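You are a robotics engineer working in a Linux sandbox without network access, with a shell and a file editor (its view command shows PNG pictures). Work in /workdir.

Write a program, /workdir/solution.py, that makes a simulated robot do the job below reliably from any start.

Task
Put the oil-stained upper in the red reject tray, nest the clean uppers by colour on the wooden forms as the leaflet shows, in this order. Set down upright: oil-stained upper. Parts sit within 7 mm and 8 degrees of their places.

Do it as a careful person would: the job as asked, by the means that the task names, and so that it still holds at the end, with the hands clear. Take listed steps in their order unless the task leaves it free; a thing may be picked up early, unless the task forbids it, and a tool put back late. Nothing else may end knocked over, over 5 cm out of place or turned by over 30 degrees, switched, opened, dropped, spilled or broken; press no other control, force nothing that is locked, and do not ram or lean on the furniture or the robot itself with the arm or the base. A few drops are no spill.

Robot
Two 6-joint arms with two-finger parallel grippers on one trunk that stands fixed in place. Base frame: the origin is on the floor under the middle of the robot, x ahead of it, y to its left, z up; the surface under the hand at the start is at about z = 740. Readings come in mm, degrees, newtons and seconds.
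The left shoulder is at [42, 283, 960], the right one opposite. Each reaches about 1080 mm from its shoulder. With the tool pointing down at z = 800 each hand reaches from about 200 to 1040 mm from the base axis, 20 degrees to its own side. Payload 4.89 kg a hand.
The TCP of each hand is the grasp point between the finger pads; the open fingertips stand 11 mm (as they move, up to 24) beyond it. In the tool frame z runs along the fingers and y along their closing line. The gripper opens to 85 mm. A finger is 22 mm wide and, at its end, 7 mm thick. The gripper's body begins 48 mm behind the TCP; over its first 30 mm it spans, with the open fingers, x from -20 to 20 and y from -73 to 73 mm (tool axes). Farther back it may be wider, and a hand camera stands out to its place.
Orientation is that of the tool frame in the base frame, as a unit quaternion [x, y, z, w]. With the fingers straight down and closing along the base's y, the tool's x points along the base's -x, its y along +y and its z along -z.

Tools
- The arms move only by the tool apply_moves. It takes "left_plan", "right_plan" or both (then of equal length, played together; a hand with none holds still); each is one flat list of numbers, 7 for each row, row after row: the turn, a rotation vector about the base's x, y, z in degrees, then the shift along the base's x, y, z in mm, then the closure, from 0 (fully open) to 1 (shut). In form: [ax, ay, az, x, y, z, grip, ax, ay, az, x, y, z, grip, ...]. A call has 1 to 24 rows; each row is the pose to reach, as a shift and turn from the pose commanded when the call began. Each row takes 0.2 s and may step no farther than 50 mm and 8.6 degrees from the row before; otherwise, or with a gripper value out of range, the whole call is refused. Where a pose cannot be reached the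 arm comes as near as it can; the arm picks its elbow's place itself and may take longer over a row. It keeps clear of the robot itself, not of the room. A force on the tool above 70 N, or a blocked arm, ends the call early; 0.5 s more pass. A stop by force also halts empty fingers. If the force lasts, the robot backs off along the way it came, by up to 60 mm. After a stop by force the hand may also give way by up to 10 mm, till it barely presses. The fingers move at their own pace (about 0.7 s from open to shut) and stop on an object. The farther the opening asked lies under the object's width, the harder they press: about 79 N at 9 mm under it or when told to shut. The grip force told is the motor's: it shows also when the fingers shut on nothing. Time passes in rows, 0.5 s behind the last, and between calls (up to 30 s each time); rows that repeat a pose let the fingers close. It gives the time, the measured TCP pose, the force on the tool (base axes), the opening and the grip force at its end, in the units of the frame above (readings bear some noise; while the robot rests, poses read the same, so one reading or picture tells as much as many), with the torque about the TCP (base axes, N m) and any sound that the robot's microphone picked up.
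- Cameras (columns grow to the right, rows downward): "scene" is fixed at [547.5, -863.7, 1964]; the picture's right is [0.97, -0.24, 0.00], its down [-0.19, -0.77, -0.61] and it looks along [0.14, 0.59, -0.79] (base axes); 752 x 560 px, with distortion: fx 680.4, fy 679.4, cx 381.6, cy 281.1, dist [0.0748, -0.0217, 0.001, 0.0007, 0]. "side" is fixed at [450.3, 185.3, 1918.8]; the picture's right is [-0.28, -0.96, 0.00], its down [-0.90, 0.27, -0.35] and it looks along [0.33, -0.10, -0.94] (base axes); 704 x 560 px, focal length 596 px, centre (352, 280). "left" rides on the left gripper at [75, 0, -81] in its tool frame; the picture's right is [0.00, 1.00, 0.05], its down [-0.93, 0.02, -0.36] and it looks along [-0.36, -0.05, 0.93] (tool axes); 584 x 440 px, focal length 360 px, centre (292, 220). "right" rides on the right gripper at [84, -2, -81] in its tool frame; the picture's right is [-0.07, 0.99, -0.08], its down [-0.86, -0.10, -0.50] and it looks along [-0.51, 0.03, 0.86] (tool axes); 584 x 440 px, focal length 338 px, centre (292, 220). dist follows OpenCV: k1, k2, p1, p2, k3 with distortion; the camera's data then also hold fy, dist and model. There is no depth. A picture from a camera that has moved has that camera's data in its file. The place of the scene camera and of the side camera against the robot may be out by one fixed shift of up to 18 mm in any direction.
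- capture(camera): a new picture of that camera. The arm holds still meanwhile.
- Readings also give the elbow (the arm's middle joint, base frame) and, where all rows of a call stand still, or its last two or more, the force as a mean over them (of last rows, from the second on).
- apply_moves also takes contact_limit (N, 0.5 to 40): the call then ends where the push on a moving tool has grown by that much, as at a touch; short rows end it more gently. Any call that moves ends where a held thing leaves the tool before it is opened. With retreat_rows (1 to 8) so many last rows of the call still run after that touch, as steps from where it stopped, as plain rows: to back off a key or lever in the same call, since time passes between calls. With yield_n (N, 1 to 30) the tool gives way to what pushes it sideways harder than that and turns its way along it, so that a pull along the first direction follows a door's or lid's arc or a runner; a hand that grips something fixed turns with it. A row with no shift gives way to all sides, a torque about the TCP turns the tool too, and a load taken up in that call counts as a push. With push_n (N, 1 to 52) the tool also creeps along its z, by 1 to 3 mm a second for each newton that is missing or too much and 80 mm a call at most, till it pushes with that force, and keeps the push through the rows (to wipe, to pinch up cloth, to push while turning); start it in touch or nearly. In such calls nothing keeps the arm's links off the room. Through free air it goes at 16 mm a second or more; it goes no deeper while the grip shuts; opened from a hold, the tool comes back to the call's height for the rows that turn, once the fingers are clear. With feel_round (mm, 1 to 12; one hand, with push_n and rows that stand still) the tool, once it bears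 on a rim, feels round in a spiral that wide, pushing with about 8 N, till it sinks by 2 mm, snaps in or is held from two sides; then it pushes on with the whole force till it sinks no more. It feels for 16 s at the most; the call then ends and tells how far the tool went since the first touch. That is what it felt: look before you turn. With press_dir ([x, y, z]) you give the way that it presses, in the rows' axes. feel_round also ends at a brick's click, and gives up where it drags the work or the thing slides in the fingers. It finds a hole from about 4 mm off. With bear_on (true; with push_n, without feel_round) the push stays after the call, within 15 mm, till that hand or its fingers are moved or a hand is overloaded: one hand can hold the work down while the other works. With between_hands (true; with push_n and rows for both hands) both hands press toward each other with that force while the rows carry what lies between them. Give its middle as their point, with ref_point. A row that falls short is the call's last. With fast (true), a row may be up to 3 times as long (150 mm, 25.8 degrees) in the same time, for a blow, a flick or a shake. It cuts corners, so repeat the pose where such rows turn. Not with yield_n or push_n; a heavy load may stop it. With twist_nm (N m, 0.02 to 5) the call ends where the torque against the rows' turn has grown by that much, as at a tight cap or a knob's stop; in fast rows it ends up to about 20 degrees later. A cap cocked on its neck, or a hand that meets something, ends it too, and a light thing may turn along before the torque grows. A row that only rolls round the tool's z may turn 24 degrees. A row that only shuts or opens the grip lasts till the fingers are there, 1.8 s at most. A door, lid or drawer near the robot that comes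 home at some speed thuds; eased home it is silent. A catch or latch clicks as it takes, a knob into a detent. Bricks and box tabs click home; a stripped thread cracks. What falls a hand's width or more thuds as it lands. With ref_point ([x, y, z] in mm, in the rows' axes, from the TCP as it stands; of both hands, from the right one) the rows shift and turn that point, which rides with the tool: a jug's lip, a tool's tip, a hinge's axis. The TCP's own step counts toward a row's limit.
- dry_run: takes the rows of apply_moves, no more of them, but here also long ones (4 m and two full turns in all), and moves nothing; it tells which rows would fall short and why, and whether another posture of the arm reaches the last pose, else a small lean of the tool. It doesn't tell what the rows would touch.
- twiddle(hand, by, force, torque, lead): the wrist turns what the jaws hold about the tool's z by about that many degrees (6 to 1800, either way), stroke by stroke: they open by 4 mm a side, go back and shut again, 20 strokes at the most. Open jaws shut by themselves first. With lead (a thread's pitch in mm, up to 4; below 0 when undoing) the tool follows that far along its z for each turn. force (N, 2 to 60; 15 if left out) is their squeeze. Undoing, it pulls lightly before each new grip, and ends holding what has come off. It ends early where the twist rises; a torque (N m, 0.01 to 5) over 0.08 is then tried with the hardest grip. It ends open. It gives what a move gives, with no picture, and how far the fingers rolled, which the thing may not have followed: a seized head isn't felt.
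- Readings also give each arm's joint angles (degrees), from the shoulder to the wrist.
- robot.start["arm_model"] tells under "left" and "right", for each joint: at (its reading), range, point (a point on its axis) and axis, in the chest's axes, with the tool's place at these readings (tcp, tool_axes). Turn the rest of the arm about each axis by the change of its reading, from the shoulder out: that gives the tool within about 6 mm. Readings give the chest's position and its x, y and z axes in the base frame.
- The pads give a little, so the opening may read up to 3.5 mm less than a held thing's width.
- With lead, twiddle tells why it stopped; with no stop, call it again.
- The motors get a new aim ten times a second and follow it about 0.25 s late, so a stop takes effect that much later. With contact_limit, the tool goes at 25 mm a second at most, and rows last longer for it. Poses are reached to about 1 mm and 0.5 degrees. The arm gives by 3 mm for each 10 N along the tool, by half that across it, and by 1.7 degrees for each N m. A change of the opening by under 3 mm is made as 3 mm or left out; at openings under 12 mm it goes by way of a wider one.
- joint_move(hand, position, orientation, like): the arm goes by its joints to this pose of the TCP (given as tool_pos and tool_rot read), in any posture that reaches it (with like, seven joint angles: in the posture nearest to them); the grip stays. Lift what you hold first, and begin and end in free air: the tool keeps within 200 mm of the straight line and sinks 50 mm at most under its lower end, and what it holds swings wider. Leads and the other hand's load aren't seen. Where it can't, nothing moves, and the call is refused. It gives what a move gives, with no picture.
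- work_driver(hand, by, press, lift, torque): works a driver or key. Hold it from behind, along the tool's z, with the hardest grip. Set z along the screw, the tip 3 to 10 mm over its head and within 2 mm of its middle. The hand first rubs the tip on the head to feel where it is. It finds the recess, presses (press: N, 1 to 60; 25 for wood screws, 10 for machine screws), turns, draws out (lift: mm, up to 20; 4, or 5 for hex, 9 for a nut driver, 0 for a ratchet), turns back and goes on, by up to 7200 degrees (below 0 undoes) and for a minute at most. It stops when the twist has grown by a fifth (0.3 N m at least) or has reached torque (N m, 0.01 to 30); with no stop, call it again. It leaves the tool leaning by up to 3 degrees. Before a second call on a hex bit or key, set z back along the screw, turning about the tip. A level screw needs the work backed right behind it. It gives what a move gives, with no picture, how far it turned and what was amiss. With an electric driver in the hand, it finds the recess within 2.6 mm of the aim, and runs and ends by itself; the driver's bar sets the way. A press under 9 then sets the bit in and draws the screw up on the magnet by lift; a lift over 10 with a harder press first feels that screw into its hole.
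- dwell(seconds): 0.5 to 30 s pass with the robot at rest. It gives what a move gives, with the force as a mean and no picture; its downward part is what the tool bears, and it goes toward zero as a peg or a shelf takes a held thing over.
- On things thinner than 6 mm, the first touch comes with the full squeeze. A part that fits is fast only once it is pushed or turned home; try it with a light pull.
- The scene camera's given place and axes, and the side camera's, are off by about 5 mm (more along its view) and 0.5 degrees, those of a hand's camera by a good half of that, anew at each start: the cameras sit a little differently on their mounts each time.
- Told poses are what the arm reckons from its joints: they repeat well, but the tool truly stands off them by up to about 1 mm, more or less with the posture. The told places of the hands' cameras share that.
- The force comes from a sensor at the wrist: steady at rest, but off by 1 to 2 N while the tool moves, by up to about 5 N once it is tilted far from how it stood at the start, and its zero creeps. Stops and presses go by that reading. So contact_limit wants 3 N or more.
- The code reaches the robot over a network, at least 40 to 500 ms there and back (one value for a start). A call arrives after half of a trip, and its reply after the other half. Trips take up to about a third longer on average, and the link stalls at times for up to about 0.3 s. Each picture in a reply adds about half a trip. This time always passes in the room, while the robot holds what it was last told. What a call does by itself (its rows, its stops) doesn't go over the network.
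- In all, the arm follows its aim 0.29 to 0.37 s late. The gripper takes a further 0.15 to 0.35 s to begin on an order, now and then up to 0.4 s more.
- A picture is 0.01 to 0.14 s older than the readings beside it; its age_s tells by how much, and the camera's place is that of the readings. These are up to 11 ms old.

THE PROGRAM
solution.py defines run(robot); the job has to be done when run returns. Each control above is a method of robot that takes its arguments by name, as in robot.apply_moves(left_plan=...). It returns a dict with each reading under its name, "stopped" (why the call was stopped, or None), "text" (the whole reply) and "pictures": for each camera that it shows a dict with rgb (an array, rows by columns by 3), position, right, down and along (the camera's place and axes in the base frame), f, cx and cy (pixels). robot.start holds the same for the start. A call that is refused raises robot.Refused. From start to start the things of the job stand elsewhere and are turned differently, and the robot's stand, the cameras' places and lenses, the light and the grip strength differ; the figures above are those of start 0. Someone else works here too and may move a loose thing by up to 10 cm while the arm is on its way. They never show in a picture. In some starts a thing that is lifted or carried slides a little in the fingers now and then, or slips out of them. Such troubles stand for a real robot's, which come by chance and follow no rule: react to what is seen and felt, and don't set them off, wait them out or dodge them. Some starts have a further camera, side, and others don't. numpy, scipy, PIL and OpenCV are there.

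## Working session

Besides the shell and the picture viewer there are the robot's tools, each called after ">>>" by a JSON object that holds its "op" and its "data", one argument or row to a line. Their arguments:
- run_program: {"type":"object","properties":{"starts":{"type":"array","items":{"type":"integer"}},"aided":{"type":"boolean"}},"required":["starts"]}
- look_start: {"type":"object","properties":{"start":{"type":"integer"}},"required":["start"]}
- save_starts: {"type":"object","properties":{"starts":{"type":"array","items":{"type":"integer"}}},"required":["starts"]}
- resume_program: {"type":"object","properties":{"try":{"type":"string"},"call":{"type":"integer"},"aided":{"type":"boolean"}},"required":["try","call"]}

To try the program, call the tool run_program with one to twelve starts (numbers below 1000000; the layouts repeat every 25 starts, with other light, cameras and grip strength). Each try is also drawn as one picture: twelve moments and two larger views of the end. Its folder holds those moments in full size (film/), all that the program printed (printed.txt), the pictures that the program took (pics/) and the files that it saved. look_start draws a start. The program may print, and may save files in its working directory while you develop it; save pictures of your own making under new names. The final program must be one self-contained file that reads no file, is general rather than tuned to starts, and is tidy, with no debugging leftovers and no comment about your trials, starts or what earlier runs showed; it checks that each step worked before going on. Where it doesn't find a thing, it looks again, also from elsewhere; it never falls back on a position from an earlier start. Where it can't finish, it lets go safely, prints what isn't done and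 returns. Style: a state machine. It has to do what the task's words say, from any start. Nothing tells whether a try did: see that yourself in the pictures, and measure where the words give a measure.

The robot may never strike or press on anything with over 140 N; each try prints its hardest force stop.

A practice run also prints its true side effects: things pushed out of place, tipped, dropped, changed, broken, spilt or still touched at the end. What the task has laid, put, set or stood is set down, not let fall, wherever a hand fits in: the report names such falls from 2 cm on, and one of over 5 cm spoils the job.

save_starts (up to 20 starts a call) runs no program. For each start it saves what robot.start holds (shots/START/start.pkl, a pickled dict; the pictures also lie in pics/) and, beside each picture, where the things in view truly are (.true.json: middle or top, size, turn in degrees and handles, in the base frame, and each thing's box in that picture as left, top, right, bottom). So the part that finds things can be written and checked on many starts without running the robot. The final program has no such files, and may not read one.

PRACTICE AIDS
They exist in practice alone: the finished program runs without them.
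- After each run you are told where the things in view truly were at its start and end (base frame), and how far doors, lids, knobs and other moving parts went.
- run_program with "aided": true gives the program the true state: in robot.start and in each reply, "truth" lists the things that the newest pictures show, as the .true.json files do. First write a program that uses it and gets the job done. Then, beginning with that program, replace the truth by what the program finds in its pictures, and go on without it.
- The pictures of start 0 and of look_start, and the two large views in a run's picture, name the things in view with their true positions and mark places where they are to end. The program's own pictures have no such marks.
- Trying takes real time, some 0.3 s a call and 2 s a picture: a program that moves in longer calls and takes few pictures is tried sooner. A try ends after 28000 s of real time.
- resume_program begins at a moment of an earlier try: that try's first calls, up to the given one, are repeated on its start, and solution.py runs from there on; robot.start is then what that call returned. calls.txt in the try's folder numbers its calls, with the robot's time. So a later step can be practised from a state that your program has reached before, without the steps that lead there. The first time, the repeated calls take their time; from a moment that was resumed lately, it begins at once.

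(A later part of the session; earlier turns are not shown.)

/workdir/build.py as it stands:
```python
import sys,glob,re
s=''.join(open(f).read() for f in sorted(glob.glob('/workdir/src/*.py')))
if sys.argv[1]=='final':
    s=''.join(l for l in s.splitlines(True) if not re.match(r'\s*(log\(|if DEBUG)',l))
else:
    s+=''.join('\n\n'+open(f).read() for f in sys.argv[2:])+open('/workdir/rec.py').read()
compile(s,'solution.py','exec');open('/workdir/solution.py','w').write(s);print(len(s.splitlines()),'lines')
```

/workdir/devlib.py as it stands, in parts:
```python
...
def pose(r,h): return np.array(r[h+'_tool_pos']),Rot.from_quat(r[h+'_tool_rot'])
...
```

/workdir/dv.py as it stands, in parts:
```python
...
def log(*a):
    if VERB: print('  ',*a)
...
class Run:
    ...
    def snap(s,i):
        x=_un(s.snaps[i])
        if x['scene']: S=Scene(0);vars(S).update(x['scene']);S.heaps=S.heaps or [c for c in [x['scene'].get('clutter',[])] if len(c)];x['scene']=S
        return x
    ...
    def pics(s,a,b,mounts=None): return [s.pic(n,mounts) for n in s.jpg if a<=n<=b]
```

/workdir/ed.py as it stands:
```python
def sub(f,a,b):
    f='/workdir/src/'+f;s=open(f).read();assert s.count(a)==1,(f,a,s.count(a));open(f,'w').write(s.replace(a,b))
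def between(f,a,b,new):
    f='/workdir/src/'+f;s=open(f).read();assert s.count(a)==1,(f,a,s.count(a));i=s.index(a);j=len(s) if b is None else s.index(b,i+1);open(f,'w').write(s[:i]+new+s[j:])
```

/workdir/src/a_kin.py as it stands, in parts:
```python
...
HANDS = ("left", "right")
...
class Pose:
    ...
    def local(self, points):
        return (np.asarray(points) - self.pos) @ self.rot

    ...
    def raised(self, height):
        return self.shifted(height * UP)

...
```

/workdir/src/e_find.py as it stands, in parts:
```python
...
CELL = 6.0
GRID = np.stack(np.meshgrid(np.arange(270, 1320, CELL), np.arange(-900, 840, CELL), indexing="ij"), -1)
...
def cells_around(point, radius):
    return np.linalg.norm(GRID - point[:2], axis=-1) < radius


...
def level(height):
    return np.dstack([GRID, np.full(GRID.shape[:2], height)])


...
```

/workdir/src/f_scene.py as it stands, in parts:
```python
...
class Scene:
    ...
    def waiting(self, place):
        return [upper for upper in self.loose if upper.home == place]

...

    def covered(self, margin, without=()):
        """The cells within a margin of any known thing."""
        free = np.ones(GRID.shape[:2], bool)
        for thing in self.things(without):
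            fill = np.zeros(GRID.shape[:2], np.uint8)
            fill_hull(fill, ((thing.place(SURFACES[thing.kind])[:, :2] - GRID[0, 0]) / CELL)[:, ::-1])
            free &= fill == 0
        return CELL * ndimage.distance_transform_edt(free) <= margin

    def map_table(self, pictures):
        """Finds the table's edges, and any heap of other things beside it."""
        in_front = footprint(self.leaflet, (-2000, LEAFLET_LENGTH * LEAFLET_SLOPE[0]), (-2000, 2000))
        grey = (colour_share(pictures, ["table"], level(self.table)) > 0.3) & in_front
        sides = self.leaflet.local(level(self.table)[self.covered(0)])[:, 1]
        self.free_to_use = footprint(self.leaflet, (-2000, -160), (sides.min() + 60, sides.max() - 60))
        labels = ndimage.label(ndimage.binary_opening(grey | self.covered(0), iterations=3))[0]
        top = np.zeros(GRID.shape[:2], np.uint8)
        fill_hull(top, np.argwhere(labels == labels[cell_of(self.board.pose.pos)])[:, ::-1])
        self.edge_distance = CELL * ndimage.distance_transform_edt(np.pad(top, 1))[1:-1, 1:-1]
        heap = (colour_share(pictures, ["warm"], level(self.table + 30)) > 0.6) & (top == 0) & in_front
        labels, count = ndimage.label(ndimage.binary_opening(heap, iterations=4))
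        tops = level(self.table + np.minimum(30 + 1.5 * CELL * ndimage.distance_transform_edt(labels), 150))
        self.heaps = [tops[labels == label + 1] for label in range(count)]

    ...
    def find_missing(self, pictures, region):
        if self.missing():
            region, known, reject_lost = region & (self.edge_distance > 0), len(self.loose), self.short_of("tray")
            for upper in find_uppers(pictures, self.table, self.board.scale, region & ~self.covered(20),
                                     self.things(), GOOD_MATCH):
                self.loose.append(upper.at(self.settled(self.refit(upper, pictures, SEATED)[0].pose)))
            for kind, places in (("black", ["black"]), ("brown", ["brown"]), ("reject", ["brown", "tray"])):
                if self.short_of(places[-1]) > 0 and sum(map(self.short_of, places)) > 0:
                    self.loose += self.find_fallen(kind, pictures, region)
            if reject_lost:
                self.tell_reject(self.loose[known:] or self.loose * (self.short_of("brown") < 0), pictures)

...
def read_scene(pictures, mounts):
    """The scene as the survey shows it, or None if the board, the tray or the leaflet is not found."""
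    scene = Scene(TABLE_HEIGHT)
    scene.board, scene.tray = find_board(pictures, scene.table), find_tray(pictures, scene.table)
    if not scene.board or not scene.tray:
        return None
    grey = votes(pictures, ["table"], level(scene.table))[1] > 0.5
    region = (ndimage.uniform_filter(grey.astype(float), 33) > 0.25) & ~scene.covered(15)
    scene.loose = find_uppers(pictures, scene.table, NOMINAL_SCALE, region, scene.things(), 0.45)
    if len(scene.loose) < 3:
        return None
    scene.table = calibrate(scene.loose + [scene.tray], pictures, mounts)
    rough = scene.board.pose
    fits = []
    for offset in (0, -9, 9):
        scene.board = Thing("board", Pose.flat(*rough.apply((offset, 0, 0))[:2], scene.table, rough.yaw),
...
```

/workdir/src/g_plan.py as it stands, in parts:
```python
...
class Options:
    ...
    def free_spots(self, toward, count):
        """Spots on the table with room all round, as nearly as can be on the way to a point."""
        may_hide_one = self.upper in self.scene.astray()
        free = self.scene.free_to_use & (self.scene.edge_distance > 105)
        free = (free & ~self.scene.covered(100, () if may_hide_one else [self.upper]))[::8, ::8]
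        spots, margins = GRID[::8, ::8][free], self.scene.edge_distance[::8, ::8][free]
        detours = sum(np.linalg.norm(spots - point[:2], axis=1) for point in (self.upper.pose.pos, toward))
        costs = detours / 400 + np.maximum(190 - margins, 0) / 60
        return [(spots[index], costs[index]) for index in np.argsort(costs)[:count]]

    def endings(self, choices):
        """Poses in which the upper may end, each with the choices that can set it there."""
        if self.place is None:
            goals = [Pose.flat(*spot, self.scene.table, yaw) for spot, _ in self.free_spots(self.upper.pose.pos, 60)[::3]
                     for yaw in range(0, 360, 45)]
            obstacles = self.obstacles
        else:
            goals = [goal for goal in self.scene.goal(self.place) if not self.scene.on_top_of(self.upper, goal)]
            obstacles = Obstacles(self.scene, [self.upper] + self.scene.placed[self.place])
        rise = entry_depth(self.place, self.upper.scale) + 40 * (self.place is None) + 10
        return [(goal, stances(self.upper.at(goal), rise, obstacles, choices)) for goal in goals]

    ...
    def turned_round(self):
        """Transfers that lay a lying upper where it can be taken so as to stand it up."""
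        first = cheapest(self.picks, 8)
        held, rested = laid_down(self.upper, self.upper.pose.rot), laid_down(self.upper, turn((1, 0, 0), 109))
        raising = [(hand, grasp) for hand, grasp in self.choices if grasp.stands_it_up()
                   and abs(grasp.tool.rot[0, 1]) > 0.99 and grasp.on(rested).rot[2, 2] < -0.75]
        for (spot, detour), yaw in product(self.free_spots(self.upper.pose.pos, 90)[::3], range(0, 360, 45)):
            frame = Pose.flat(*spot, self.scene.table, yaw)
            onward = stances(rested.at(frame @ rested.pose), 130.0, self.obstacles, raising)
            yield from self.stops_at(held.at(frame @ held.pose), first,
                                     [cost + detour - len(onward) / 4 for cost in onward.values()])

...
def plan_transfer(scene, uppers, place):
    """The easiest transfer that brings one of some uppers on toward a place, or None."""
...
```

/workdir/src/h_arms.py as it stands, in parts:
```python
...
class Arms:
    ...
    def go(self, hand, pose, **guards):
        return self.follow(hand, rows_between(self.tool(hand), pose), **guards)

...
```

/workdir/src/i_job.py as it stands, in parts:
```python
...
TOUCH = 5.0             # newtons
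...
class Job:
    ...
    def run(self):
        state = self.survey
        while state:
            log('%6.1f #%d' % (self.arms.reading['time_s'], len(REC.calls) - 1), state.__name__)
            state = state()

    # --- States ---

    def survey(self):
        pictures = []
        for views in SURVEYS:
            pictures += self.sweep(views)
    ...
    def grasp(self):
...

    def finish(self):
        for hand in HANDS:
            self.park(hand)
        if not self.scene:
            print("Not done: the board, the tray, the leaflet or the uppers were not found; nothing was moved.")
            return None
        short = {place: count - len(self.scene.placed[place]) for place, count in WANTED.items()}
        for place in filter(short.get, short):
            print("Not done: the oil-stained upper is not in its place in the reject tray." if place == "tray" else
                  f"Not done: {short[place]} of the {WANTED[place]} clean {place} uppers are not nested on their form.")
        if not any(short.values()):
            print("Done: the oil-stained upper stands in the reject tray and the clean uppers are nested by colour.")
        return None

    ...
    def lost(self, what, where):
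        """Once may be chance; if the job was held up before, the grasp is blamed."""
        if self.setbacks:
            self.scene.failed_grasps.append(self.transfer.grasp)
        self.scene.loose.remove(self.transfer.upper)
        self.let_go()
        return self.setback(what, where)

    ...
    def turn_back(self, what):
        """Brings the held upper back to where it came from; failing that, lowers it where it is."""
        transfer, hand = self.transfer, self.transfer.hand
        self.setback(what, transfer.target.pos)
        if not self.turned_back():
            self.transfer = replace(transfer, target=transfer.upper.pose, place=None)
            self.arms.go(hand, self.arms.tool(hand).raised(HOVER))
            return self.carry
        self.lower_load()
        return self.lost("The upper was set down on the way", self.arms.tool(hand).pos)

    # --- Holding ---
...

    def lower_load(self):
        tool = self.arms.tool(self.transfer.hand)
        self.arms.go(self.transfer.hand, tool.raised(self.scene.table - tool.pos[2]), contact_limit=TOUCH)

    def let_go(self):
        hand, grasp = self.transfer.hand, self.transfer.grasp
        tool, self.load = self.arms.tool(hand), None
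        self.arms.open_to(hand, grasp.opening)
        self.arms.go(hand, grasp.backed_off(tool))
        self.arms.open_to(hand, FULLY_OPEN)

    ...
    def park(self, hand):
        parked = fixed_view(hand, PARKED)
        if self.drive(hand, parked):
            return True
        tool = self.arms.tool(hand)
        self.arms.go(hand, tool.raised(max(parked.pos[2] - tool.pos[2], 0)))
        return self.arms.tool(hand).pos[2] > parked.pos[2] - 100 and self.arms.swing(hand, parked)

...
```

View /workdir/sc/m.png

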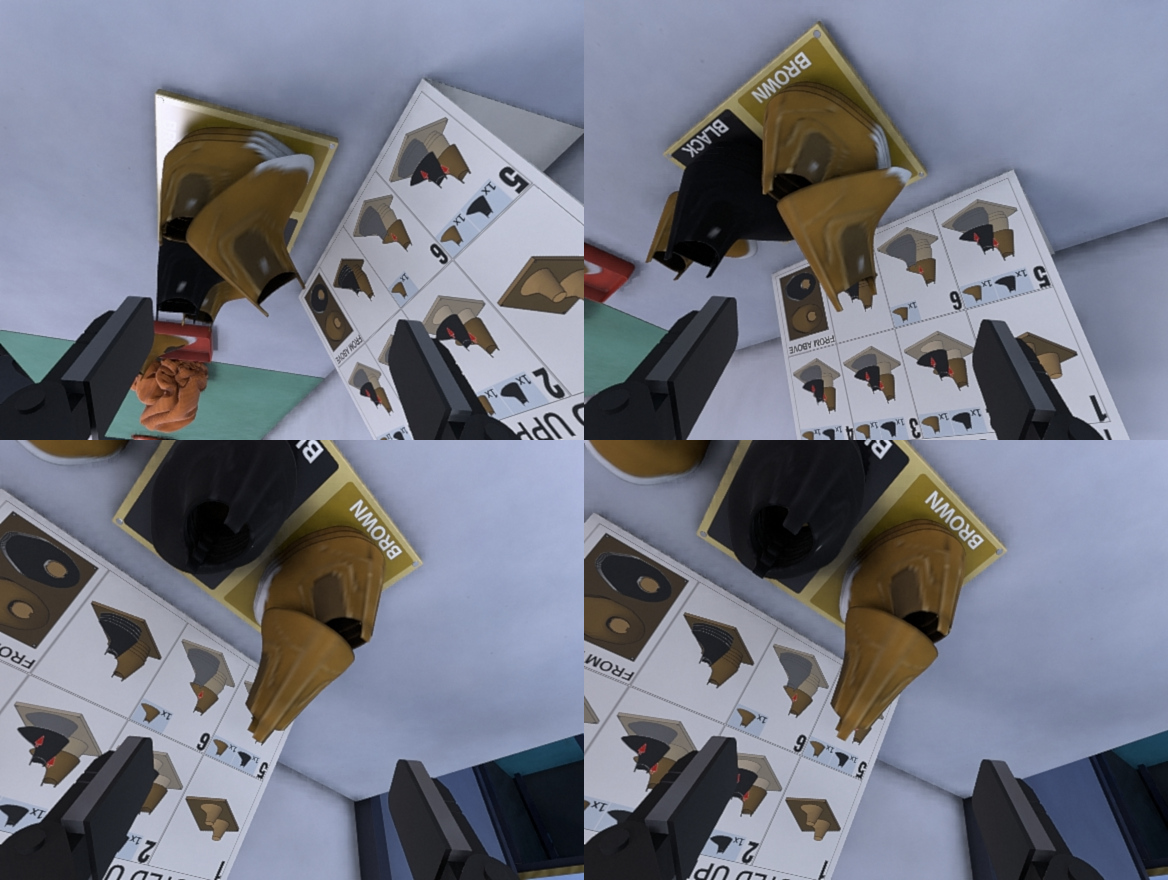

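```bash
cd /workdir && cat > w.py <<'E'
from ed import *
sub('i_job.py','''            state = state()
''','''            try:
                state = state()
            except Exception as error:
                log('  SETBACK ERROR', _tb.format_exc())
                print(f"The step {state.__name__} failed: {error!r}.")
                state = {self.recover: self.finish, self.finish: self.report, self.report: None}.get(state, self.recover)
''')
sub('i_job.py','''    def finish(self):
        for hand in HANDS:
            self.park(hand)
''','''    def recover(self):
        self.setbacks += 2
        if self.load:
            return self.put_down_here()
        return self.choose if self.scene else self.finish

    def finish(self):
        for hand in HANDS:
            self.park(hand)
        return self.report

    def report(self):
''')
sub('i_job.py','''        self.lower_load()
        return self.lost("The upper was set down on the way", self.arms.tool(hand).pos)
''','''        return self.put_down_here()

    def put_down_here(self):
        tool = self.arms.tool(self.transfer.hand)
        self.arms.go(self.transfer.hand, tool.raised(self.scene.table - tool.pos[2]), contact_limit=TOUCH)
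        return self.lost("The upper was set down on the way", tool.pos)
''')
between('i_job.py','    def lower_load','    def let_go','')
sub('f_scene.py','''    def covered(self, margin, without=()):
        """The cells within a margin of any known thing."""
''','''    def room(self, without=()):
        """How far each cell is from the nearest known thing."""
''')
sub('f_scene.py','return CELL * ndimage.distance_transform_edt(free) <= margin','return CELL * ndimage.distance_transform_edt(free)')
sub('f_scene.py','''        sides = self.leaflet.local(level(self.table)[self.covered(0)])[:, 1]
''','''        covered = self.room() == 0
        sides = self.leaflet.local(level(self.table)[covered])[:, 1]
''')
sub('f_scene.py','grey | self.covered(0)','grey | covered')
sub('f_scene.py','region & ~self.covered(20)','region & (self.room() > 20)')
sub('f_scene.py','& ~scene.covered(15)','& (scene.room() > 15)')
between('g_plan.py','        free = self.scene.free_to_use','    def endings','''        room, edge = self.scene.room(() if may_hide_one else [self.upper]), self.scene.edge_distance
        detours = sum(np.linalg.norm(GRID - point[:2], axis=-1) for point in (self.upper.pose.pos, toward))
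        costs = detours / 400 + np.maximum(190 - edge, 0) / 60 + np.maximum(110 - room, 0) / 15
        costs[(room < 92) | (edge < 105) | ~self.scene.free_to_use] = np.inf
        spots = []
        while len(spots) < count and np.isfinite(costs.min()):
            cell = np.unravel_index(costs.argmin(), costs.shape)
            spots.append((GRID[cell], costs[cell]))
            costs[cells_around(GRID[cell], 60)] = np.inf
        return spots

''')
sub('g_plan.py','self.free_spots(self.upper.pose.pos, 60)[::3]','self.free_spots(self.upper.pose.pos, 24)')
sub('g_plan.py','self.free_spots(self.upper.pose.pos, 90)[::3]','self.free_spots(self.upper.pose.pos, 36)')
E
python w.py; cat > feas.py <<'E'
import os;os.environ['OMP_NUM_THREADS']=os.environ['OPENBLAS_NUM_THREADS']='1'
from dv import *
import sys,time
from multiprocessing import Pool
cv2.setNumThreads(1)
def one(d):
    R=Run(d);out=[];x=R.snap(0);S0=x['scene'];S0.map_table(R.pics(0,x['n']))
    for k in range(10):
        S=R.snap(0)['scene'];S.edge_distance,S.heaps,S.free_to_use=S0.edge_distance,S0.heaps,S0.free_to_use
        for u in S.waiting('tray'): u.kind='brown'
        u=S.loose[k];u.kind='reject';s='';t=time.time()
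        for i in range(4):
            T=plan_transfer(S,[u],'tray')
            if T is None: s+='NONE';break
            s+=T.hand[0]+('' if T.grasp.part=='neck' else 'T')+('!' if T.grasp.cost>7 else '')
            if T.place: break
            u.pose=T.target
        out.append(s)
    return d[5:],out
if __name__=='__main__':
    D={int(d.split('start')[1])%25:d for d in sorted(glob.glob('runs/%s*'%sys.argv[1]))}
    with Pool(2) as p:
        for o in p.imap(one,D.values()): print(*o,flush=True)
E
time python feas.py '02[46]'
```

```text
024_start325 ['r', 'r', 'r', 'lr', 'r', 'r', 'r', 'r', 'lr', 'r']
024_start326 ['r', 'r', 'r', 'r', 'lr', 'r', 'r', 'lr', 'r', 'r']
024_start327 ['r', 'lr', 'lr', 'r', 'r', 'r', 'r', 'r', 'lr', 'lr']
024_start328 ['r', 'lr', 'r', 'r', 'r', 'r', 'lr', 'r', 'lr', 'r']
024_start329 ['lr', 'r', 'r', 'r', 'r', 'r', 'r', 'r', 'lr', 'r']
024_start330 ['r', 'r', 'r', 'lr', 'r', 'r', 'lr', 'r', 'r', 'lr']
024_start331 ['lr', 'r', 'r', 'r', 'lr', 'lr', 'r', 'lr', 'r', 'lr']
024_start332 ['r', 'lr', 'r', 'r', 'r', 'r', 'lr', 'r', 'r', 'r']
024_start333 ['r', 'lr', 'lr', 'r', 'l!', 'lr', 'r', 'r', 'r', 'r']
024_start334 ['lr', 'r', 'lr', 'lr', 'r', 'r', 'r', 'r', 'r', 'r']
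024_start335 ['r', 'r', 'r', 'r', 'r', 'r', 'r', 'r', 'r', 'r']
024_start336 ['r', 'r', 'r', 'lr', 'r', 'r', 'r', 'r', 'lr', 'lr']
026_start337 ['r', 'r', 'lr', 'r', 'r', 'r', 'r', 'lr', 'r', 'r']
026_start338 ['lr', 'r', 'r', 'r', 'r', 'r', 'r', 'lr', 'r', 'r']
026_start339 ['r', 'r', 'r', 'lr', 'r', 'lr', 'r', 'r', 'r', 'lr']
026_start340 ['r', 'r', 'r', 'r', 'r', 'lr', 'r', 'r', 'r', 'r']
026_start341 ['r', 'r', 'r', 'r', 'r', 'l', 'r', 'lr', 'r', 'l']
026_start342 ['lr', 'r', 'r', 'lr', 'r', 'r', 'lr', 'lr', 'r', 'r']
026_start343 ['r', 'lr', 'r', 'r', 'r', 'r', 'r', 'r', 'r', 'r']
real	0m57.609s
user	1m53.357s
sys	0m0.528s
```

```bash
cd /workdir && python build.py dev && timeout 500 python mock.py 304 2>&1 | tail -5; cat ev.py
```

```text
1957 lines
Done: the oil-stained upper stands in the reject tray and the clean uppers are nested by colour.
/tmp/mock5384/log.txt
from dv import *
import sys
def truths(R,a=0,b=10**9):
    return [(n,c[2]['truth']) for n,c in enumerate(R.calls) if a<=n<=b and c[0] in('capture','start') and c[2].get('truth')]
if __name__=='__main__':
  for d in sorted(glob.glob(f'runs/{sys.argv[1]}*')):
    R=Run(d);L=open(d+'/log.txt').read();S=R.snap(-1)['scene']
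    print(d[5:],L.splitlines()[-1],'| setbacks:',[l.split('SETBACK ')[1].split('[')[0].strip() for l in L.splitlines() if 'SETBACK' in l])
    for c,f in S.forms.items():
        for n,T in truths(R)[::-1]:
            U=[t for t in T if 'upper' in t['name'] and np.hypot(*(f.pose.pos-t['centre'])[:2])<40]
            if U: print('   ',c,n,' | '.join('%s y%d t%s'%(f.pose.local(t['centre']).round().astype(int),wrap(t['yaw']-f.pose.yaw),t['tilt']) for t in sorted(U,key=lambda t:t['centre'][2])));break
```

>>> {"op": "run_program", "data": {
  "starts": [339,343,344,345,346,347,348,349,362,363,365,366],
  "aided": true
}}

```text
start 339: the program crashed; ended at 716 s after 349 calls; force stops 0; side effects: none; picture: runs/029_start339/film.png
truly, at the start (base frame, mm): oil-stained upper middle [1004.0, 311.0, 796.0], turned -155.0 degrees; red reject tray top [531.0, -459.0, 749.0], turned 87.0 degrees; small brown upper middle [506.0, 115.0, 795.0], turned -101.0 degrees; small brown upper middle [620.0, 526.0, 795.0], turned 88.0 degrees; small brown upper middle [834.0, -377.0, 795.0], turned 16.0 degrees; small brown upper middle [800.0, 169.0, 795.0], turned -20.0 degrees; small brown upper middle [1049.0, 471.0, 795.0], turned 140.0 degrees; small black upper middle [785.0, -244.0, 795.0], turned 161.0 degrees; small black upper middle [605.0, -314.0, 795.0], turned 159.0 degrees; small black upper middle [542.0, -95.0, 795.0], turned 25.0 degrees; small black upper middle [754.0, 353.0, 795.0], turned -41.0 degrees; red reject tray middle [531.0, -459.0, 759.0], turned -93.0 degrees
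truly, at the end (base frame, mm): oil-stained upper middle [532.0, -462.0, 800.0], turned -179.0 degrees; red reject tray top [532.0, -459.0, 749.0], turned 87.0 degrees; small brown upper middle [808.0, 36.0, 818.0], turned -16.0 degrees; small brown upper middle [807.0, 36.0, 842.0], turned -14.0 degrees; small brown upper middle [808.0, 37.0, 830.0], turned -14.0 degrees; small brown upper middle [810.0, 36.0, 806.0], turned -15.0 degrees; small brown upper middle [807.0, 36.0, 854.0], turned -15.0 degrees; small black upper middle [787.0, -80.0, 806.0], turned -14.0 degrees; small black upper middle [785.0, -80.0, 830.0], turned -14.0 degrees; small black upper middle [785.0, -80.0, 818.0], turned -15.0 degrees; small black upper middle [784.0, -79.0, 843.0], turned -14.0 degrees; orange t-shirt middle [591.0, -696.0, 788.0], its own corners (two of the hem, then the upper outer ends) [[602.0, -602.0, 748.0], [608.0, -710.0, 746.0], [481.0, -592.0, 757.0], [663.0, -641.0, 746.0]], the middle of its top edge [538.0, -798.0, 749.0], 12% lying open; red reject tray middle [532.0, -459.0, 759.0], turned -93.0 degrees
truly, parts that move: light switch rocker turns from -7 (shut) to 7 (open) degrees: 7 at the start, 7 to 7 on the way, 7 at the end
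The upper sits off its place.
The upper sits off its place.
An upper slipped out of the fingers.
The grip did not hold.
The upper sits off its place.
Done: the oil-stained upper stands in the reject tray and the clean uppers are nested by colour.
Traceback (most recent call last):
  File "solution.py", line 1957, in run
    _pickle.dump(dict(calls=REC.calls, jpg=REC.jpg, snaps=SNAPS), open('rec.pkl', 'wb'))
    ~~~~~~~~~~~~^^^^^^^^^^^^^^^^^^^^^^^^^^^^^^^^^^^^^^^^^^^^^^^^^^^^^^^^^^^^^^^^^^^^^^^^
_pickle.PicklingError: Can't pickle <class '<run_path>.Grasp'>: import of module '<run_path>' failed

start 343: the program crashed; ended at 603 s after 289 calls; force stops 0; side effects: none; picture: runs/029_start343/film.png
truly, at the start (base frame, mm): oil-stained upper middle [524.0, -524.0, 783.0], turned -26.0 degrees; red reject tray top [653.0, -690.0, 736.0], turned 75.0 degrees; small brown upper middle [689.0, 172.0, 782.0], turned 11.0 degrees; small brown upper middle [499.0, -197.0, 782.0], turned -49.0 degrees; small brown upper middle [669.0, 319.0, 782.0], turned -153.0 degrees; small brown upper middle [877.0, 140.0, 782.0], turned 9.0 degrees; small brown upper middle [779.0, 1.0, 782.0], turned 4.0 degrees; small black upper middle [790.0, -380.0, 782.0], turned 168.0 degrees; small black upper middle [989.0, 295.0, 782.0], turned 17.0 degrees; small black upper middle [593.0, -5.0, 782.0], turned 65.0 degrees; small black upper middle [821.0, -537.0, 782.0], turned 5.0 degrees
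truly, at the end (base frame, mm): oil-stained upper middle [652.0, -689.0, 787.0], turned -14.0 degrees; red reject tray top [653.0, -690.0, 736.0], turned 75.0 degrees; small brown upper middle [785.0, -132.0, 817.0], turned -12.0 degrees; small brown upper middle [786.0, -132.0, 805.0], turned -12.0 degrees; small brown upper middle [784.0, -132.0, 841.0], turned -12.0 degrees; small brown upper middle [784.0, -132.0, 828.0], turned -12.0 degrees; small brown upper middle [787.0, -132.0, 793.0], turned -11.0 degrees; small black upper middle [769.0, -248.0, 793.0], turned -11.0 degrees; small black upper middle [766.0, -248.0, 829.0], turned -11.0 degrees; small black upper middle [767.0, -248.0, 805.0], turned -12.0 degrees; small black upper middle [766.0, -248.0, 817.0], turned -11.0 degrees
truly, parts that move: light switch rocker turns from -7 (shut) to 7 (open) degrees: 7 at the start, 7 to 7 on the way, 7 at the end
The grip did not hold.
The grip did not hold.
An upper slipped out of the fingers.
The upper sits off its place.
Done: the oil-stained upper stands in the reject tray and the clean uppers are nested by colour.
Traceback (most recent call last):
  File "solution.py", line 1957, in run
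    _pickle.dump(dict(calls=REC.calls, jpg=REC.jpg, snaps=SNAPS), open('rec.pkl', 'wb'))
    ~~~~~~~~~~~~^^^^^^^^^^^^^^^^^^^^^^^^^^^^^^^^^^^^^^^^^^^^^^^^^^^^^^^^^^^^^^^^^^^^^^^^
_pickle.PicklingError: Can't pickle <class '<run_path>.Grasp'>: import of module '<run_path>' failed

start 344: the program ran to its end; ended at 506 s after 210 calls; force stops 0; side effects: none; picture: runs/029_start344/film.png
truly, at the start (base frame, mm): oil-stained upper middle [839.0, 28.0, 795.0], turned -169.0 degrees; red reject tray top [734.0, -631.0, 750.0], turned 87.0 degrees; small brown upper middle [533.0, -460.0, 796.0], turned -143.0 degrees; small brown upper middle [520.0, -237.0, 796.0], turned -165.0 degrees; small brown upper middle [980.0, 310.0, 796.0], turned -160.0 degrees; small brown upper middle [864.0, 175.0, 796.0], turned -21.0 degrees; small brown upper middle [590.0, -18.0, 796.0], turned -170.0 degrees; small black upper middle [614.0, 338.0, 796.0], turned -15.0 degrees; small black upper middle [775.0, -327.0, 796.0], turned -9.0 degrees; small black upper middle [565.0, 174.0, 796.0], turned -13.0 degrees; small black upper middle [808.0, -467.0, 796.0], turned 0.0 degrees; red reject tray middle [734.0, -631.0, 760.0], turned -93.0 degrees; orange t-shirt middle [621.0, -847.0, 789.0], its own corners (two of the hem, then the upper outer ends) [[625.0, -753.0, 749.0], [639.0, -860.0, 747.0], [504.0, -751.0, 758.0], [689.0, -786.0, 747.0]], the middle of its top edge [576.0, -952.0, 750.0], 12% lying open
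truly, at the end (base frame, mm): oil-stained upper middle [735.0, -632.0, 798.0], turned -4.0 degrees; red reject tray top [734.0, -631.0, 750.0], turned 87.0 degrees; small brown upper middle [782.0, -101.0, 831.0], turned -8.0 degrees; small brown upper middle [783.0, -101.0, 819.0], turned -7.0 degrees; small brown upper middle [781.0, -101.0, 855.0], turned -7.0 degrees; small brown upper middle [781.0, -101.0, 842.0], turned -8.0 degrees; small brown upper middle [784.0, -101.0, 807.0], turned -6.0 degrees; small black upper middle [767.0, -218.0, 843.0], turned -8.0 degrees; small black upper middle [770.0, -218.0, 807.0], turned -7.0 degrees; small black upper middle [767.0, -218.0, 831.0], turned -9.0 degrees; small black upper middle [768.0, -218.0, 819.0], turned -8.0 degrees; orange t-shirt middle [621.0, -847.0, 789.0], its own corners (two of the hem, then the upper outer ends) [[625.0, -753.0, 749.0], [639.0, -860.0, 747.0], [504.0, -751.0, 758.0], [689.0, -786.0, 747.0]], the middle of its top edge [576.0, -952.0, 750.0], 12% lying open
truly, parts that move: light switch rocker turns from -7 (shut) to 7 (open) degrees: 7 at the start, 7 to 7 on the way, 7 at the end
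Done: the oil-stained upper stands in the reject tray and the clean uppers are nested by colour.

start 345: the program ran to its end; ended at 700 s after 266 calls; force stops 0; side effects: none; picture: runs/029_start345/film.png
truly, at the start (base frame, mm): oil-stained upper middle [947.0, 300.0, 796.0], turned -6.0 degrees; red reject tray top [789.0, -508.0, 747.0], turned 95.0 degrees; small brown upper middle [681.0, -172.0, 792.0], turned -9.0 degrees; small brown upper middle [711.0, 437.0, 792.0], turned -2.0 degrees; small brown upper middle [966.0, -354.0, 792.0], turned 11.0 degrees; small brown upper middle [943.0, 138.0, 792.0], turned 166.0 degrees; small brown upper middle [674.0, -303.0, 792.0], turned -48.0 degrees; small black upper middle [683.0, 109.0, 792.0], turned 90.0 degrees; small black upper middle [938.0, 490.0, 792.0], turned -60.0 degrees; small black upper middle [757.0, 274.0, 792.0], turned -56.0 degrees; small black upper middle [915.0, -214.0, 792.0], turned -13.0 degrees; red reject tray middle [789.0, -508.0, 758.0], turned -85.0 degrees
truly, at the end (base frame, mm): oil-stained upper middle [789.0, -508.0, 800.0], turned 5.0 degrees; red reject tray top [789.0, -508.0, 747.0], turned 95.0 degrees; small brown upper middle [900.0, 36.0, 803.0], turned -1.0 degrees; small brown upper middle [898.0, 35.0, 826.0], turned -2.0 degrees; small brown upper middle [897.0, 35.0, 838.0], turned -3.0 degrees; small brown upper middle [897.0, 34.0, 850.0], turned -4.0 degrees; small brown upper middle [899.0, 35.0, 815.0], turned -2.0 degrees; small black upper middle [897.0, -82.0, 815.0], turned -2.0 degrees; small black upper middle [895.0, -82.0, 838.0], turned -2.0 degrees; small black upper middle [896.0, -82.0, 826.0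], turned -3.0 degrees; small black upper middle [898.0, -81.0, 803.0], turned -1.0 degrees
truly, parts that move: light switch rocker turns from -7 (shut) to 7 (open) degrees: 7 at the start, 7 to 7 on the way, 7 at the end
The upper is not where it was.
Done: the oil-stained upper stands in the reject tray and the clean uppers are nested by colour.

start 346: the program ran to its end; ended at 596 s after 270 calls; force stops 0; side effects: none; picture: runs/029_start346/film.png
truly, at the start (base frame, mm): oil-stained upper middle [571.0, -55.0, 800.0], turned -18.0 degrees; red reject tray top [572.0, -456.0, 753.0], turned 70.0 degrees; small brown upper middle [664.0, 99.0, 799.0], turned 34.0 degrees; small brown upper middle [956.0, 194.0, 799.0], turned -17.0 degrees; small brown upper middle [810.0, -198.0, 799.0], turned -2.0 degrees; small brown upper middle [1101.0, 296.0, 799.0], turned 169.0 degrees; small brown upper middle [1093.0, 439.0, 799.0], turned -98.0 degrees; small black upper middle [833.0, -383.0, 799.0], turned -26.0 degrees; small black upper middle [849.0, 469.0, 799.0], turned -92.0 degrees; small black upper middle [716.0, 233.0, 799.0], turned -9.0 degrees; small black upper middle [635.0, -289.0, 799.0], turned -6.0 degrees; red reject tray middle [572.0, -456.0, 763.0], turned -110.0 degrees
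truly, at the end (base frame, mm): oil-stained upper middle [573.0, -456.0, 804.0], turned 159.0 degrees; red reject tray top [572.0, -456.0, 753.0], turned 70.0 degrees; small brown upper middle [868.0, 40.0, 811.0], turned -13.0 degrees; small brown upper middle [867.0, 40.0, 823.0], turned -13.0 degrees; small brown upper middle [866.0, 40.0, 835.0], turned -14.0 degrees; small brown upper middle [865.0, 40.0, 859.0], turned -13.0 degrees; small brown upper middle [865.0, 40.0, 847.0], turned -13.0 degrees; small black upper middle [840.0, -77.0, 811.0], turned -14.0 degrees; small black upper middle [837.0, -77.0, 847.0], turned -15.0 degrees; small black upper middle [839.0, -77.0, 823.0], turned -14.0 degrees; small black upper middle [838.0, -77.0, 835.0], turned -14.0 degrees; orange t-shirt middle [618.0, -683.0, 792.0], its own corners (two of the hem, then the upper outer ends) [[633.0, -590.0, 752.0], [634.0, -698.0, 750.0], [512.0, -574.0, 761.0], [693.0, -631.0, 750.0]], the middle of its top edge [561.0, -783.0, 753.0], 12% lying open; red reject tray middle [572.0, -456.0, 763.0], turned -110.0 degrees
truly, parts that move: light switch rocker turns from -7 (shut) to 7 (open) degrees: 7 at the start, 7 to 7 on the way, 7 at the end
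The upper sits off its place.
An upper slipped out of the fingers.
An upper slipped out of the fingers.
Done: the oil-stained upper stands in the reject tray and the clean uppers are nested by colour.

start 347: the program crashed; ended at 1030 s after 382 calls; force stops 0; side effects: none; picture: runs/029_start347/film.png
truly, at the start (base frame, mm): oil-stained upper middle [618.0, -376.0, 790.0], turned 3.0 degrees; red reject tray top [749.0, -520.0, 742.0], turned 93.0 degrees; small brown upper middle [611.0, -151.0, 789.0], turned 152.0 degrees; small brown upper middle [437.0, 366.0, 789.0], turned 126.0 degrees; small brown upper middle [1015.0, -324.0, 789.0], turned -179.0 degrees; small brown upper middle [783.0, 338.0, 789.0], turned -4.0 degrees; small brown upper middle [872.0, 511.0, 789.0], turned -26.0 degrees; small black upper middle [637.0, 130.0, 789.0], turned -143.0 degrees; small black upper middle [793.0, 186.0, 789.0], turned -7.0 degrees; small black upper middle [605.0, 253.0, 789.0], turned 7.0 degrees; small black upper middle [848.0, -210.0, 789.0], turned 177.0 degrees; red reject tray middle [749.0, -520.0, 753.0], turned -87.0 degrees
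truly, at the end (base frame, mm): oil-stained upper middle [749.0, -519.0, 793.0], turned 3.0 degrees; red reject tray top [749.0, -520.0, 742.0], turned 93.0 degrees; small brown upper middle [783.0, 48.0, 801.0], turned 9.0 degrees; small brown upper middle [781.0, 46.0, 837.0], turned 7.0 degrees; small brown upper middle [781.0, 45.0, 849.0], turned 6.0 degrees; small brown upper middle [782.0, 47.0, 813.0], turned 8.0 degrees; small brown upper middle [781.0, 46.0, 825.0], turned 8.0 degrees; small black upper middle [805.0, -72.0, 813.0], turned 7.0 degrees; small black upper middle [807.0, -71.0, 801.0], turned 8.0 degrees; small black upper middle [804.0, -72.0, 825.0], turned 6.0 degrees; small black upper middle [804.0, -73.0, 837.0], turned 5.0 degrees
The grip did not hold.
The grip did not hold.
The upper sits off its place.
The upper sits off its place.
The upper sits off its place.
The upper sits off its place.
The upper sits off its place.
The upper sits off its place.
Done: the oil-stained upper stands in the reject tray and the clean uppers are nested by colour.
Traceback (most recent call last):
  File "solution.py", line 1957, in run
    _pickle.dump(dict(calls=REC.calls, jpg=REC.jpg, snaps=SNAPS), open('rec.pkl', 'wb'))
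    ~~~~~~~~~~~~^^^^^^^^^^^^^^^^^^^^^^^^^^^^^^^^^^^^^^^^^^^^^^^^^^^^^^^^^^^^^^^^^^^^^^^^
_pickle.PicklingError: Can't pickle <class '<run_path>.Grasp'>: import of module '<run_path>' failed

start 348: the program ran to its end; ended at 502 s after 207 calls; force stops 0; side effects: none; picture: runs/029_start348/film.png
truly, at the start (base frame, mm): oil-stained upper middle [621.0, 135.0, 786.0], turned -39.0 degrees; red reject tray top [594.0, -636.0, 738.0], turned 89.0 degrees; small brown upper middle [568.0, -89.0, 784.0], turned 161.0 degrees; small brown upper middle [608.0, 309.0, 784.0], turned -177.0 degrees; small brown upper middle [775.0, -371.0, 784.0], turned -35.0 degrees; small brown upper middle [586.0, -308.0, 784.0], turned 111.0 degrees; small brown upper middle [881.0, -524.0, 784.0], turned -19.0 degrees; small black upper middle [914.0, 122.0, 784.0], turned 0.0 degrees; small black upper middle [831.0, -2.0, 784.0], turned -21.0 degrees; small black upper middle [566.0, -477.0, 784.0], turned -24.0 degrees; small black upper middle [839.0, 326.0, 784.0], turned -65.0 degrees; red reject tray middle [594.0, -636.0, 749.0], turned -91.0 degrees
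truly, at the end (base frame, mm): oil-stained upper middle [594.0, -633.0, 790.0], turned -1.0 degrees; red reject tray top [594.0, -636.0, 738.0], turned 89.0 degrees; small brown upper middle [776.0, -119.0, 796.0], turned -6.0 degrees; small brown upper middle [773.0, -120.0, 831.0], turned -7.0 degrees; small brown upper middle [775.0, -120.0, 807.0], turned -7.0 degrees; small brown upper middle [774.0, -120.0, 819.0], turned -7.0 degrees; small brown upper middle [773.0, -121.0, 843.0], turned -7.0 degrees; small black upper middle [761.0, -237.0, 832.0], turned -8.0 degrees; small black upper middle [763.0, -236.0, 796.0], turned -7.0 degrees; small black upper middle [762.0, -236.0, 808.0], turned -8.0 degrees; small black upper middle [761.0, -237.0, 820.0], turned -9.0 degrees; red reject tray middle [594.0, -636.0, 749.0], turned -91.0 degrees
truly, parts that move: light switch rocker turns from -7 (shut) to 7 (open) degrees: 7 at the start, 7 to 7 on the way, 7 at the end
The upper is not where it was.
Done: the oil-stained upper stands in the reject tray and the clean uppers are nested by colour.

start 349: the program crashed; ended at 736 s after 287 calls; force stops 0; side effects: none; picture: runs/029_start349/film.png
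truly, at the start (base frame, mm): oil-stained upper middle [561.0, 192.0, 798.0], turned -84.0 degrees; red reject tray top [721.0, -391.0, 750.0], turned 91.0 degrees; small brown upper middle [560.0, 419.0, 797.0], turned 161.0 degrees; small brown upper middle [941.0, -242.0, 797.0], turned -151.0 degrees; small brown upper middle [649.0, -228.0, 797.0], turned -156.0 degrees; small brown upper middle [826.0, -71.0, 797.0], turned -19.0 degrees; small brown upper middle [608.0, 9.0, 797.0], turned 148.0 degrees; small black upper middle [692.0, 583.0, 797.0], turned -25.0 degrees; small black upper middle [794.0, 303.0, 797.0], turned 3.0 degrees; small black upper middle [825.0, 429.0, 797.0], turned 179.0 degrees; small black upper middle [462.0, 571.0, 797.0], turned -139.0 degrees; red reject tray middle [721.0, -391.0, 761.0], turned -89.0 degrees
truly, at the end (base frame, mm): oil-stained upper middle [721.0, -391.0, 802.0], turned -180.0 degrees; red reject tray top [721.0, -391.0, 750.0], turned 91.0 degrees; small brown upper middle [779.0, 178.0, 833.0], turned 6.0 degrees; small brown upper middle [778.0, 177.0, 857.0], turned 5.0 degrees; small brown upper middle [778.0, 177.0, 845.0], turned 5.0 degrees; small brown upper middle [780.0, 179.0, 821.0], turned 7.0 degrees; small brown upper middle [781.0, 179.0, 809.0], turned 8.0 degrees; small black upper middle [792.0, 58.0, 821.0], turned 6.0 degrees; small black upper middle [793.0, 59.0, 809.0], turned 6.0 degrees; small black upper middle [790.0, 57.0, 845.0], turned 5.0 degrees; small black upper middle [791.0, 57.0, 833.0], turned 5.0 degrees
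truly, parts that move: light switch rocker turns from -7 (shut) to 7 (open) degrees: 7 at the start, 7 to 7 on the way, 7 at the end
The upper sits off its place.
The upper is not where it was.
The upper could not be brought to its place.
An upper slipped out of the fingers.
Done: the oil-stained upper stands in the reject tray and the clean uppers are nested by colour.
Traceback (most recent call last):
  File "solution.py", line 1957, in run
    _pickle.dump(dict(calls=REC.calls, jpg=REC.jpg, snaps=SNAPS), open('rec.pkl', 'wb'))
    ~~~~~~~~~~~~^^^^^^^^^^^^^^^^^^^^^^^^^^^^^^^^^^^^^^^^^^^^^^^^^^^^^^^^^^^^^^^^^^^^^^^^
_pickle.PicklingError: Can't pickle <class '<run_path>.Grasp'>: import of module '<run_path>' failed

start 362: the program ran to its end; ended at 533 s after 218 calls; force stops 0; side effects: none; picture: runs/029_start362/film.png
truly, at the start (base frame, mm): oil-stained upper middle [570.0, 273.0, 797.0], turned -167.0 degrees; red reject tray top [785.0, -518.0, 749.0], turned 88.0 degrees; small brown upper middle [817.0, 188.0, 794.0], turned 21.0 degrees; small brown upper middle [730.0, -333.0, 794.0], turned 172.0 degrees; small brown upper middle [1017.0, -305.0, 794.0], turned -14.0 degrees; small brown upper middle [524.0, -132.0, 794.0], turned -32.0 degrees; small brown upper middle [580.0, 125.0, 794.0], turned -143.0 degrees; small black upper middle [795.0, 350.0, 794.0], turned 21.0 degrees; small black upper middle [608.0, 468.0, 794.0], turned 111.0 degrees; small black upper middle [864.0, -175.0, 794.0], turned 175.0 degrees; small black upper middle [898.0, 505.0, 794.0], turned -96.0 degrees
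truly, at the end (base frame, mm): oil-stained upper middle [782.0, -519.0, 801.0], turned 179.0 degrees; red reject tray top [785.0, -518.0, 749.0], turned 88.0 degrees; small brown upper middle [793.0, 55.0, 805.0], turned 13.0 degrees; small brown upper middle [790.0, 54.0, 840.0], turned 11.0 degrees; small brown upper middle [791.0, 53.0, 851.0], turned 10.0 degrees; small brown upper middle [791.0, 54.0, 828.0], turned 12.0 degrees; small brown upper middle [792.0, 55.0, 817.0], turned 12.0 degrees; small black upper middle [817.0, -58.0, 817.0], turned 12.0 degrees; small black upper middle [817.0, -59.0, 828.0], turned 12.0 degrees; small black upper middle [819.0, -57.0, 805.0], turned 13.0 degrees; small black upper middle [816.0, -60.0, 840.0], turned 11.0 degrees
The upper sits off its place.
Done: the oil-stained upper stands in the reject tray and the clean uppers are nested by colour.

start 363: the program ran to its end; ended at 547 s after 230 calls; force stops 0; side effects: none; picture: runs/029_start363/film.png
truly, at the start (base frame, mm): oil-stained upper middle [931.0, -412.0, 796.0], turned -180.0 degrees; red reject tray top [715.0, -566.0, 751.0], turned 97.0 degrees; small brown upper middle [609.0, -432.0, 797.0], turned 170.0 degrees; small brown upper middle [615.0, 387.0, 797.0], turned 60.0 degrees; small brown upper middle [796.0, -292.0, 797.0], turned -1.0 degrees; small brown upper middle [619.0, -219.0, 797.0], turned 83.0 degrees; small brown upper middle [894.0, 384.0, 797.0], turned -63.0 degrees; small black upper middle [543.0, 225.0, 797.0], turned 160.0 degrees; small black upper middle [802.0, 84.0, 797.0], turned 10.0 degrees; small black upper middle [920.0, 238.0, 797.0], turned 179.0 degrees; small black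 upper middle [603.0, 3.0, 797.0], turned -110.0 degrees; red reject tray middle [715.0, -566.0, 761.0], turned -83.0 degrees
truly, at the end (base frame, mm): oil-stained upper middle [716.0, -567.0, 800.0], turned 7.0 degrees; red reject tray top [715.0, -566.0, 751.0], turned 97.0 degrees; small brown upper middle [784.0, -44.0, 821.0], turned -2.0 degrees; small brown upper middle [782.0, -46.0, 856.0], turned -3.0 degrees; small brown upper middle [782.0, -45.0, 844.0], turned -3.0 degrees; small brown upper middle [785.0, -44.0, 809.0], turned -1.0 degrees; small brown upper middle [783.0, -45.0, 833.0], turned -3.0 degrees; small black upper middle [779.0, -163.0, 833.0], turned -3.0 degrees; small black upper middle [780.0, -162.0, 821.0], turned -3.0 degrees; small black upper middle [779.0, -163.0, 846.0], turned -4.0 degrees; small black upper middle [781.0, -162.0, 809.0], turned -2.0 degrees
truly, parts that move: light switch rocker turns from -7 (shut) to 7 (open) degrees: 7 at the start, 7 to 7 on the way, 7 at the end
Done: the oil-stained upper stands in the reject tray and the clean uppers are nested by colour.

start 365: the program crashed; ended at 715 s after 279 calls; force stops 0; side effects: none; picture: runs/029_start365/film.png
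truly, at the start (base frame, mm): oil-stained upper middle [883.0, -46.0, 795.0], turned -5.0 degrees; red reject tray top [639.0, -679.0, 750.0], turned 69.0 degrees; small brown upper middle [643.0, 33.0, 797.0], turned 31.0 degrees; small brown upper middle [582.0, -239.0, 797.0], turned -81.0 degrees; small brown upper middle [857.0, -511.0, 797.0], turned 176.0 degrees; small brown upper middle [981.0, 85.0, 797.0], turned -11.0 degrees; small brown upper middle [774.0, 136.0, 797.0], turned -178.0 degrees; small black upper middle [833.0, 246.0, 797.0], turned -5.0 degrees; small black upper middle [529.0, -409.0, 797.0], turned 148.0 degrees; small black upper middle [1053.0, 218.0, 797.0], turned -43.0 degrees; small black upper middle [790.0, -390.0, 797.0], turned 171.0 degrees; red reject tray middle [639.0, -679.0, 760.0], turned -111.0 degrees
truly, at the end (base frame, mm): oil-stained upper middle [638.0, -677.0, 799.0], turned 160.0 degrees; red reject tray top [639.0, -679.0, 750.0], turned 69.0 degrees; small brown upper middle [824.0, -151.0, 832.0], turned -12.0 degrees; small brown upper middle [826.0, -152.0, 808.0], turned -12.0 degrees; small brown upper middle [825.0, -151.0, 820.0], turned -11.0 degrees; small brown upper middle [823.0, -152.0, 843.0], turned -13.0 degrees; small brown upper middle [823.0, -152.0, 855.0], turned -13.0 degrees; small black upper middle [796.0, -268.0, 844.0], turned -13.0 degrees; small black upper middle [798.0, -268.0, 820.0], turned -14.0 degrees; small black upper middle [797.0, -268.0, 832.0], turned -14.0 degrees; small black upper middle [799.0, -268.0, 808.0], turned -13.0 degrees; red reject tray middle [639.0, -679.0, 760.0], turned -111.0 degrees; orange t-shirt middle [583.0, -878.0, 790.0], its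 own corners (two of the hem, then the upper outer ends) [[597.0, -785.0, 750.0], [599.0, -893.0, 748.0], [476.0, -770.0, 758.0], [657.0, -825.0, 747.0]], the middle of its top edge [526.0, -978.0, 751.0], 12% lying open
truly, parts that move: light switch rocker turns from -7 (shut) to 7 (open) degrees: 7 at the start, 7 to 7 on the way, 7 at the end
The upper is not where it was.
The upper sits off its place.
An upper slipped out of the fingers.
Done: the oil-stained upper stands in the reject tray and the clean uppers are nested by colour.
Traceback (most recent call last):
  File "solution.py", line 1957, in run
    _pickle.dump(dict(calls=REC.calls, jpg=REC.jpg, snaps=SNAPS), open('rec.pkl', 'wb'))
    ~~~~~~~~~~~~^^^^^^^^^^^^^^^^^^^^^^^^^^^^^^^^^^^^^^^^^^^^^^^^^^^^^^^^^^^^^^^^^^^^^^^^
_pickle.PicklingError: Can't pickle <class '<run_path>.Grasp'>: import of module '<run_path>' failed

start 366: the program ran to its end; ended at 607 s after 232 calls; force stops 0; side effects: none; picture: runs/029_start366/film.png
truly, at the start (base frame, mm): oil-stained upper middle [655.0, 592.0, 795.0], turned 122.0 degrees; red reject tray top [734.0, -387.0, 747.0], turned 82.0 degrees; small brown upper middle [595.0, 182.0, 794.0], turned -129.0 degrees; small brown upper middle [915.0, 600.0, 794.0], turned -179.0 degrees; small brown upper middle [621.0, 374.0, 794.0], turned 5.0 degrees; small brown upper middle [861.0, 428.0, 794.0], turned -14.0 degrees; small brown upper middle [895.0, -226.0, 794.0], turned -10.0 degrees; small black upper middle [826.0, -124.0, 794.0], turned -160.0 degrees; small black upper middle [787.0, 281.0, 794.0], turned -178.0 degrees; small black upper middle [613.0, -197.0, 794.0], turned 61.0 degrees; small black upper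 middle [582.0, -26.0, 794.0], turned 125.0 degrees
truly, at the end (base frame, mm): oil-stained upper middle [735.0, -388.0, 799.0], turned -8.0 degrees; red reject tray top [734.0, -387.0, 747.0], turned 82.0 degrees; small brown upper middle [792.0, 155.0, 805.0], turned 2.0 degrees; small brown upper middle [789.0, 154.0, 842.0], turned 0.0 degrees; small brown upper middle [791.0, 154.0, 817.0], turned 1.0 degrees; small brown upper middle [790.0, 154.0, 830.0], turned 0.0 degrees; small brown upper middle [789.0, 154.0, 854.0], turned 2.0 degrees; small black upper middle [797.0, 33.0, 805.0], turned 2.0 degrees; small black upper middle [794.0, 33.0, 829.0], turned 1.0 degrees; small black upper middle [794.0, 32.0, 842.0], turned 0.0 degrees; small black upper middle [795.0, 33.0, 817.0], turned 1.0 degrees
truly, parts that move: light switch rocker turns from -7 (shut) to 7 (open) degrees: 7 at the start, 7 to 7 on the way, 7 at the end
The upper sits off its place.
The upper sits off its place.
Done: the oil-stained upper stands in the reject tray and the clean uppers are nested by colour.
```

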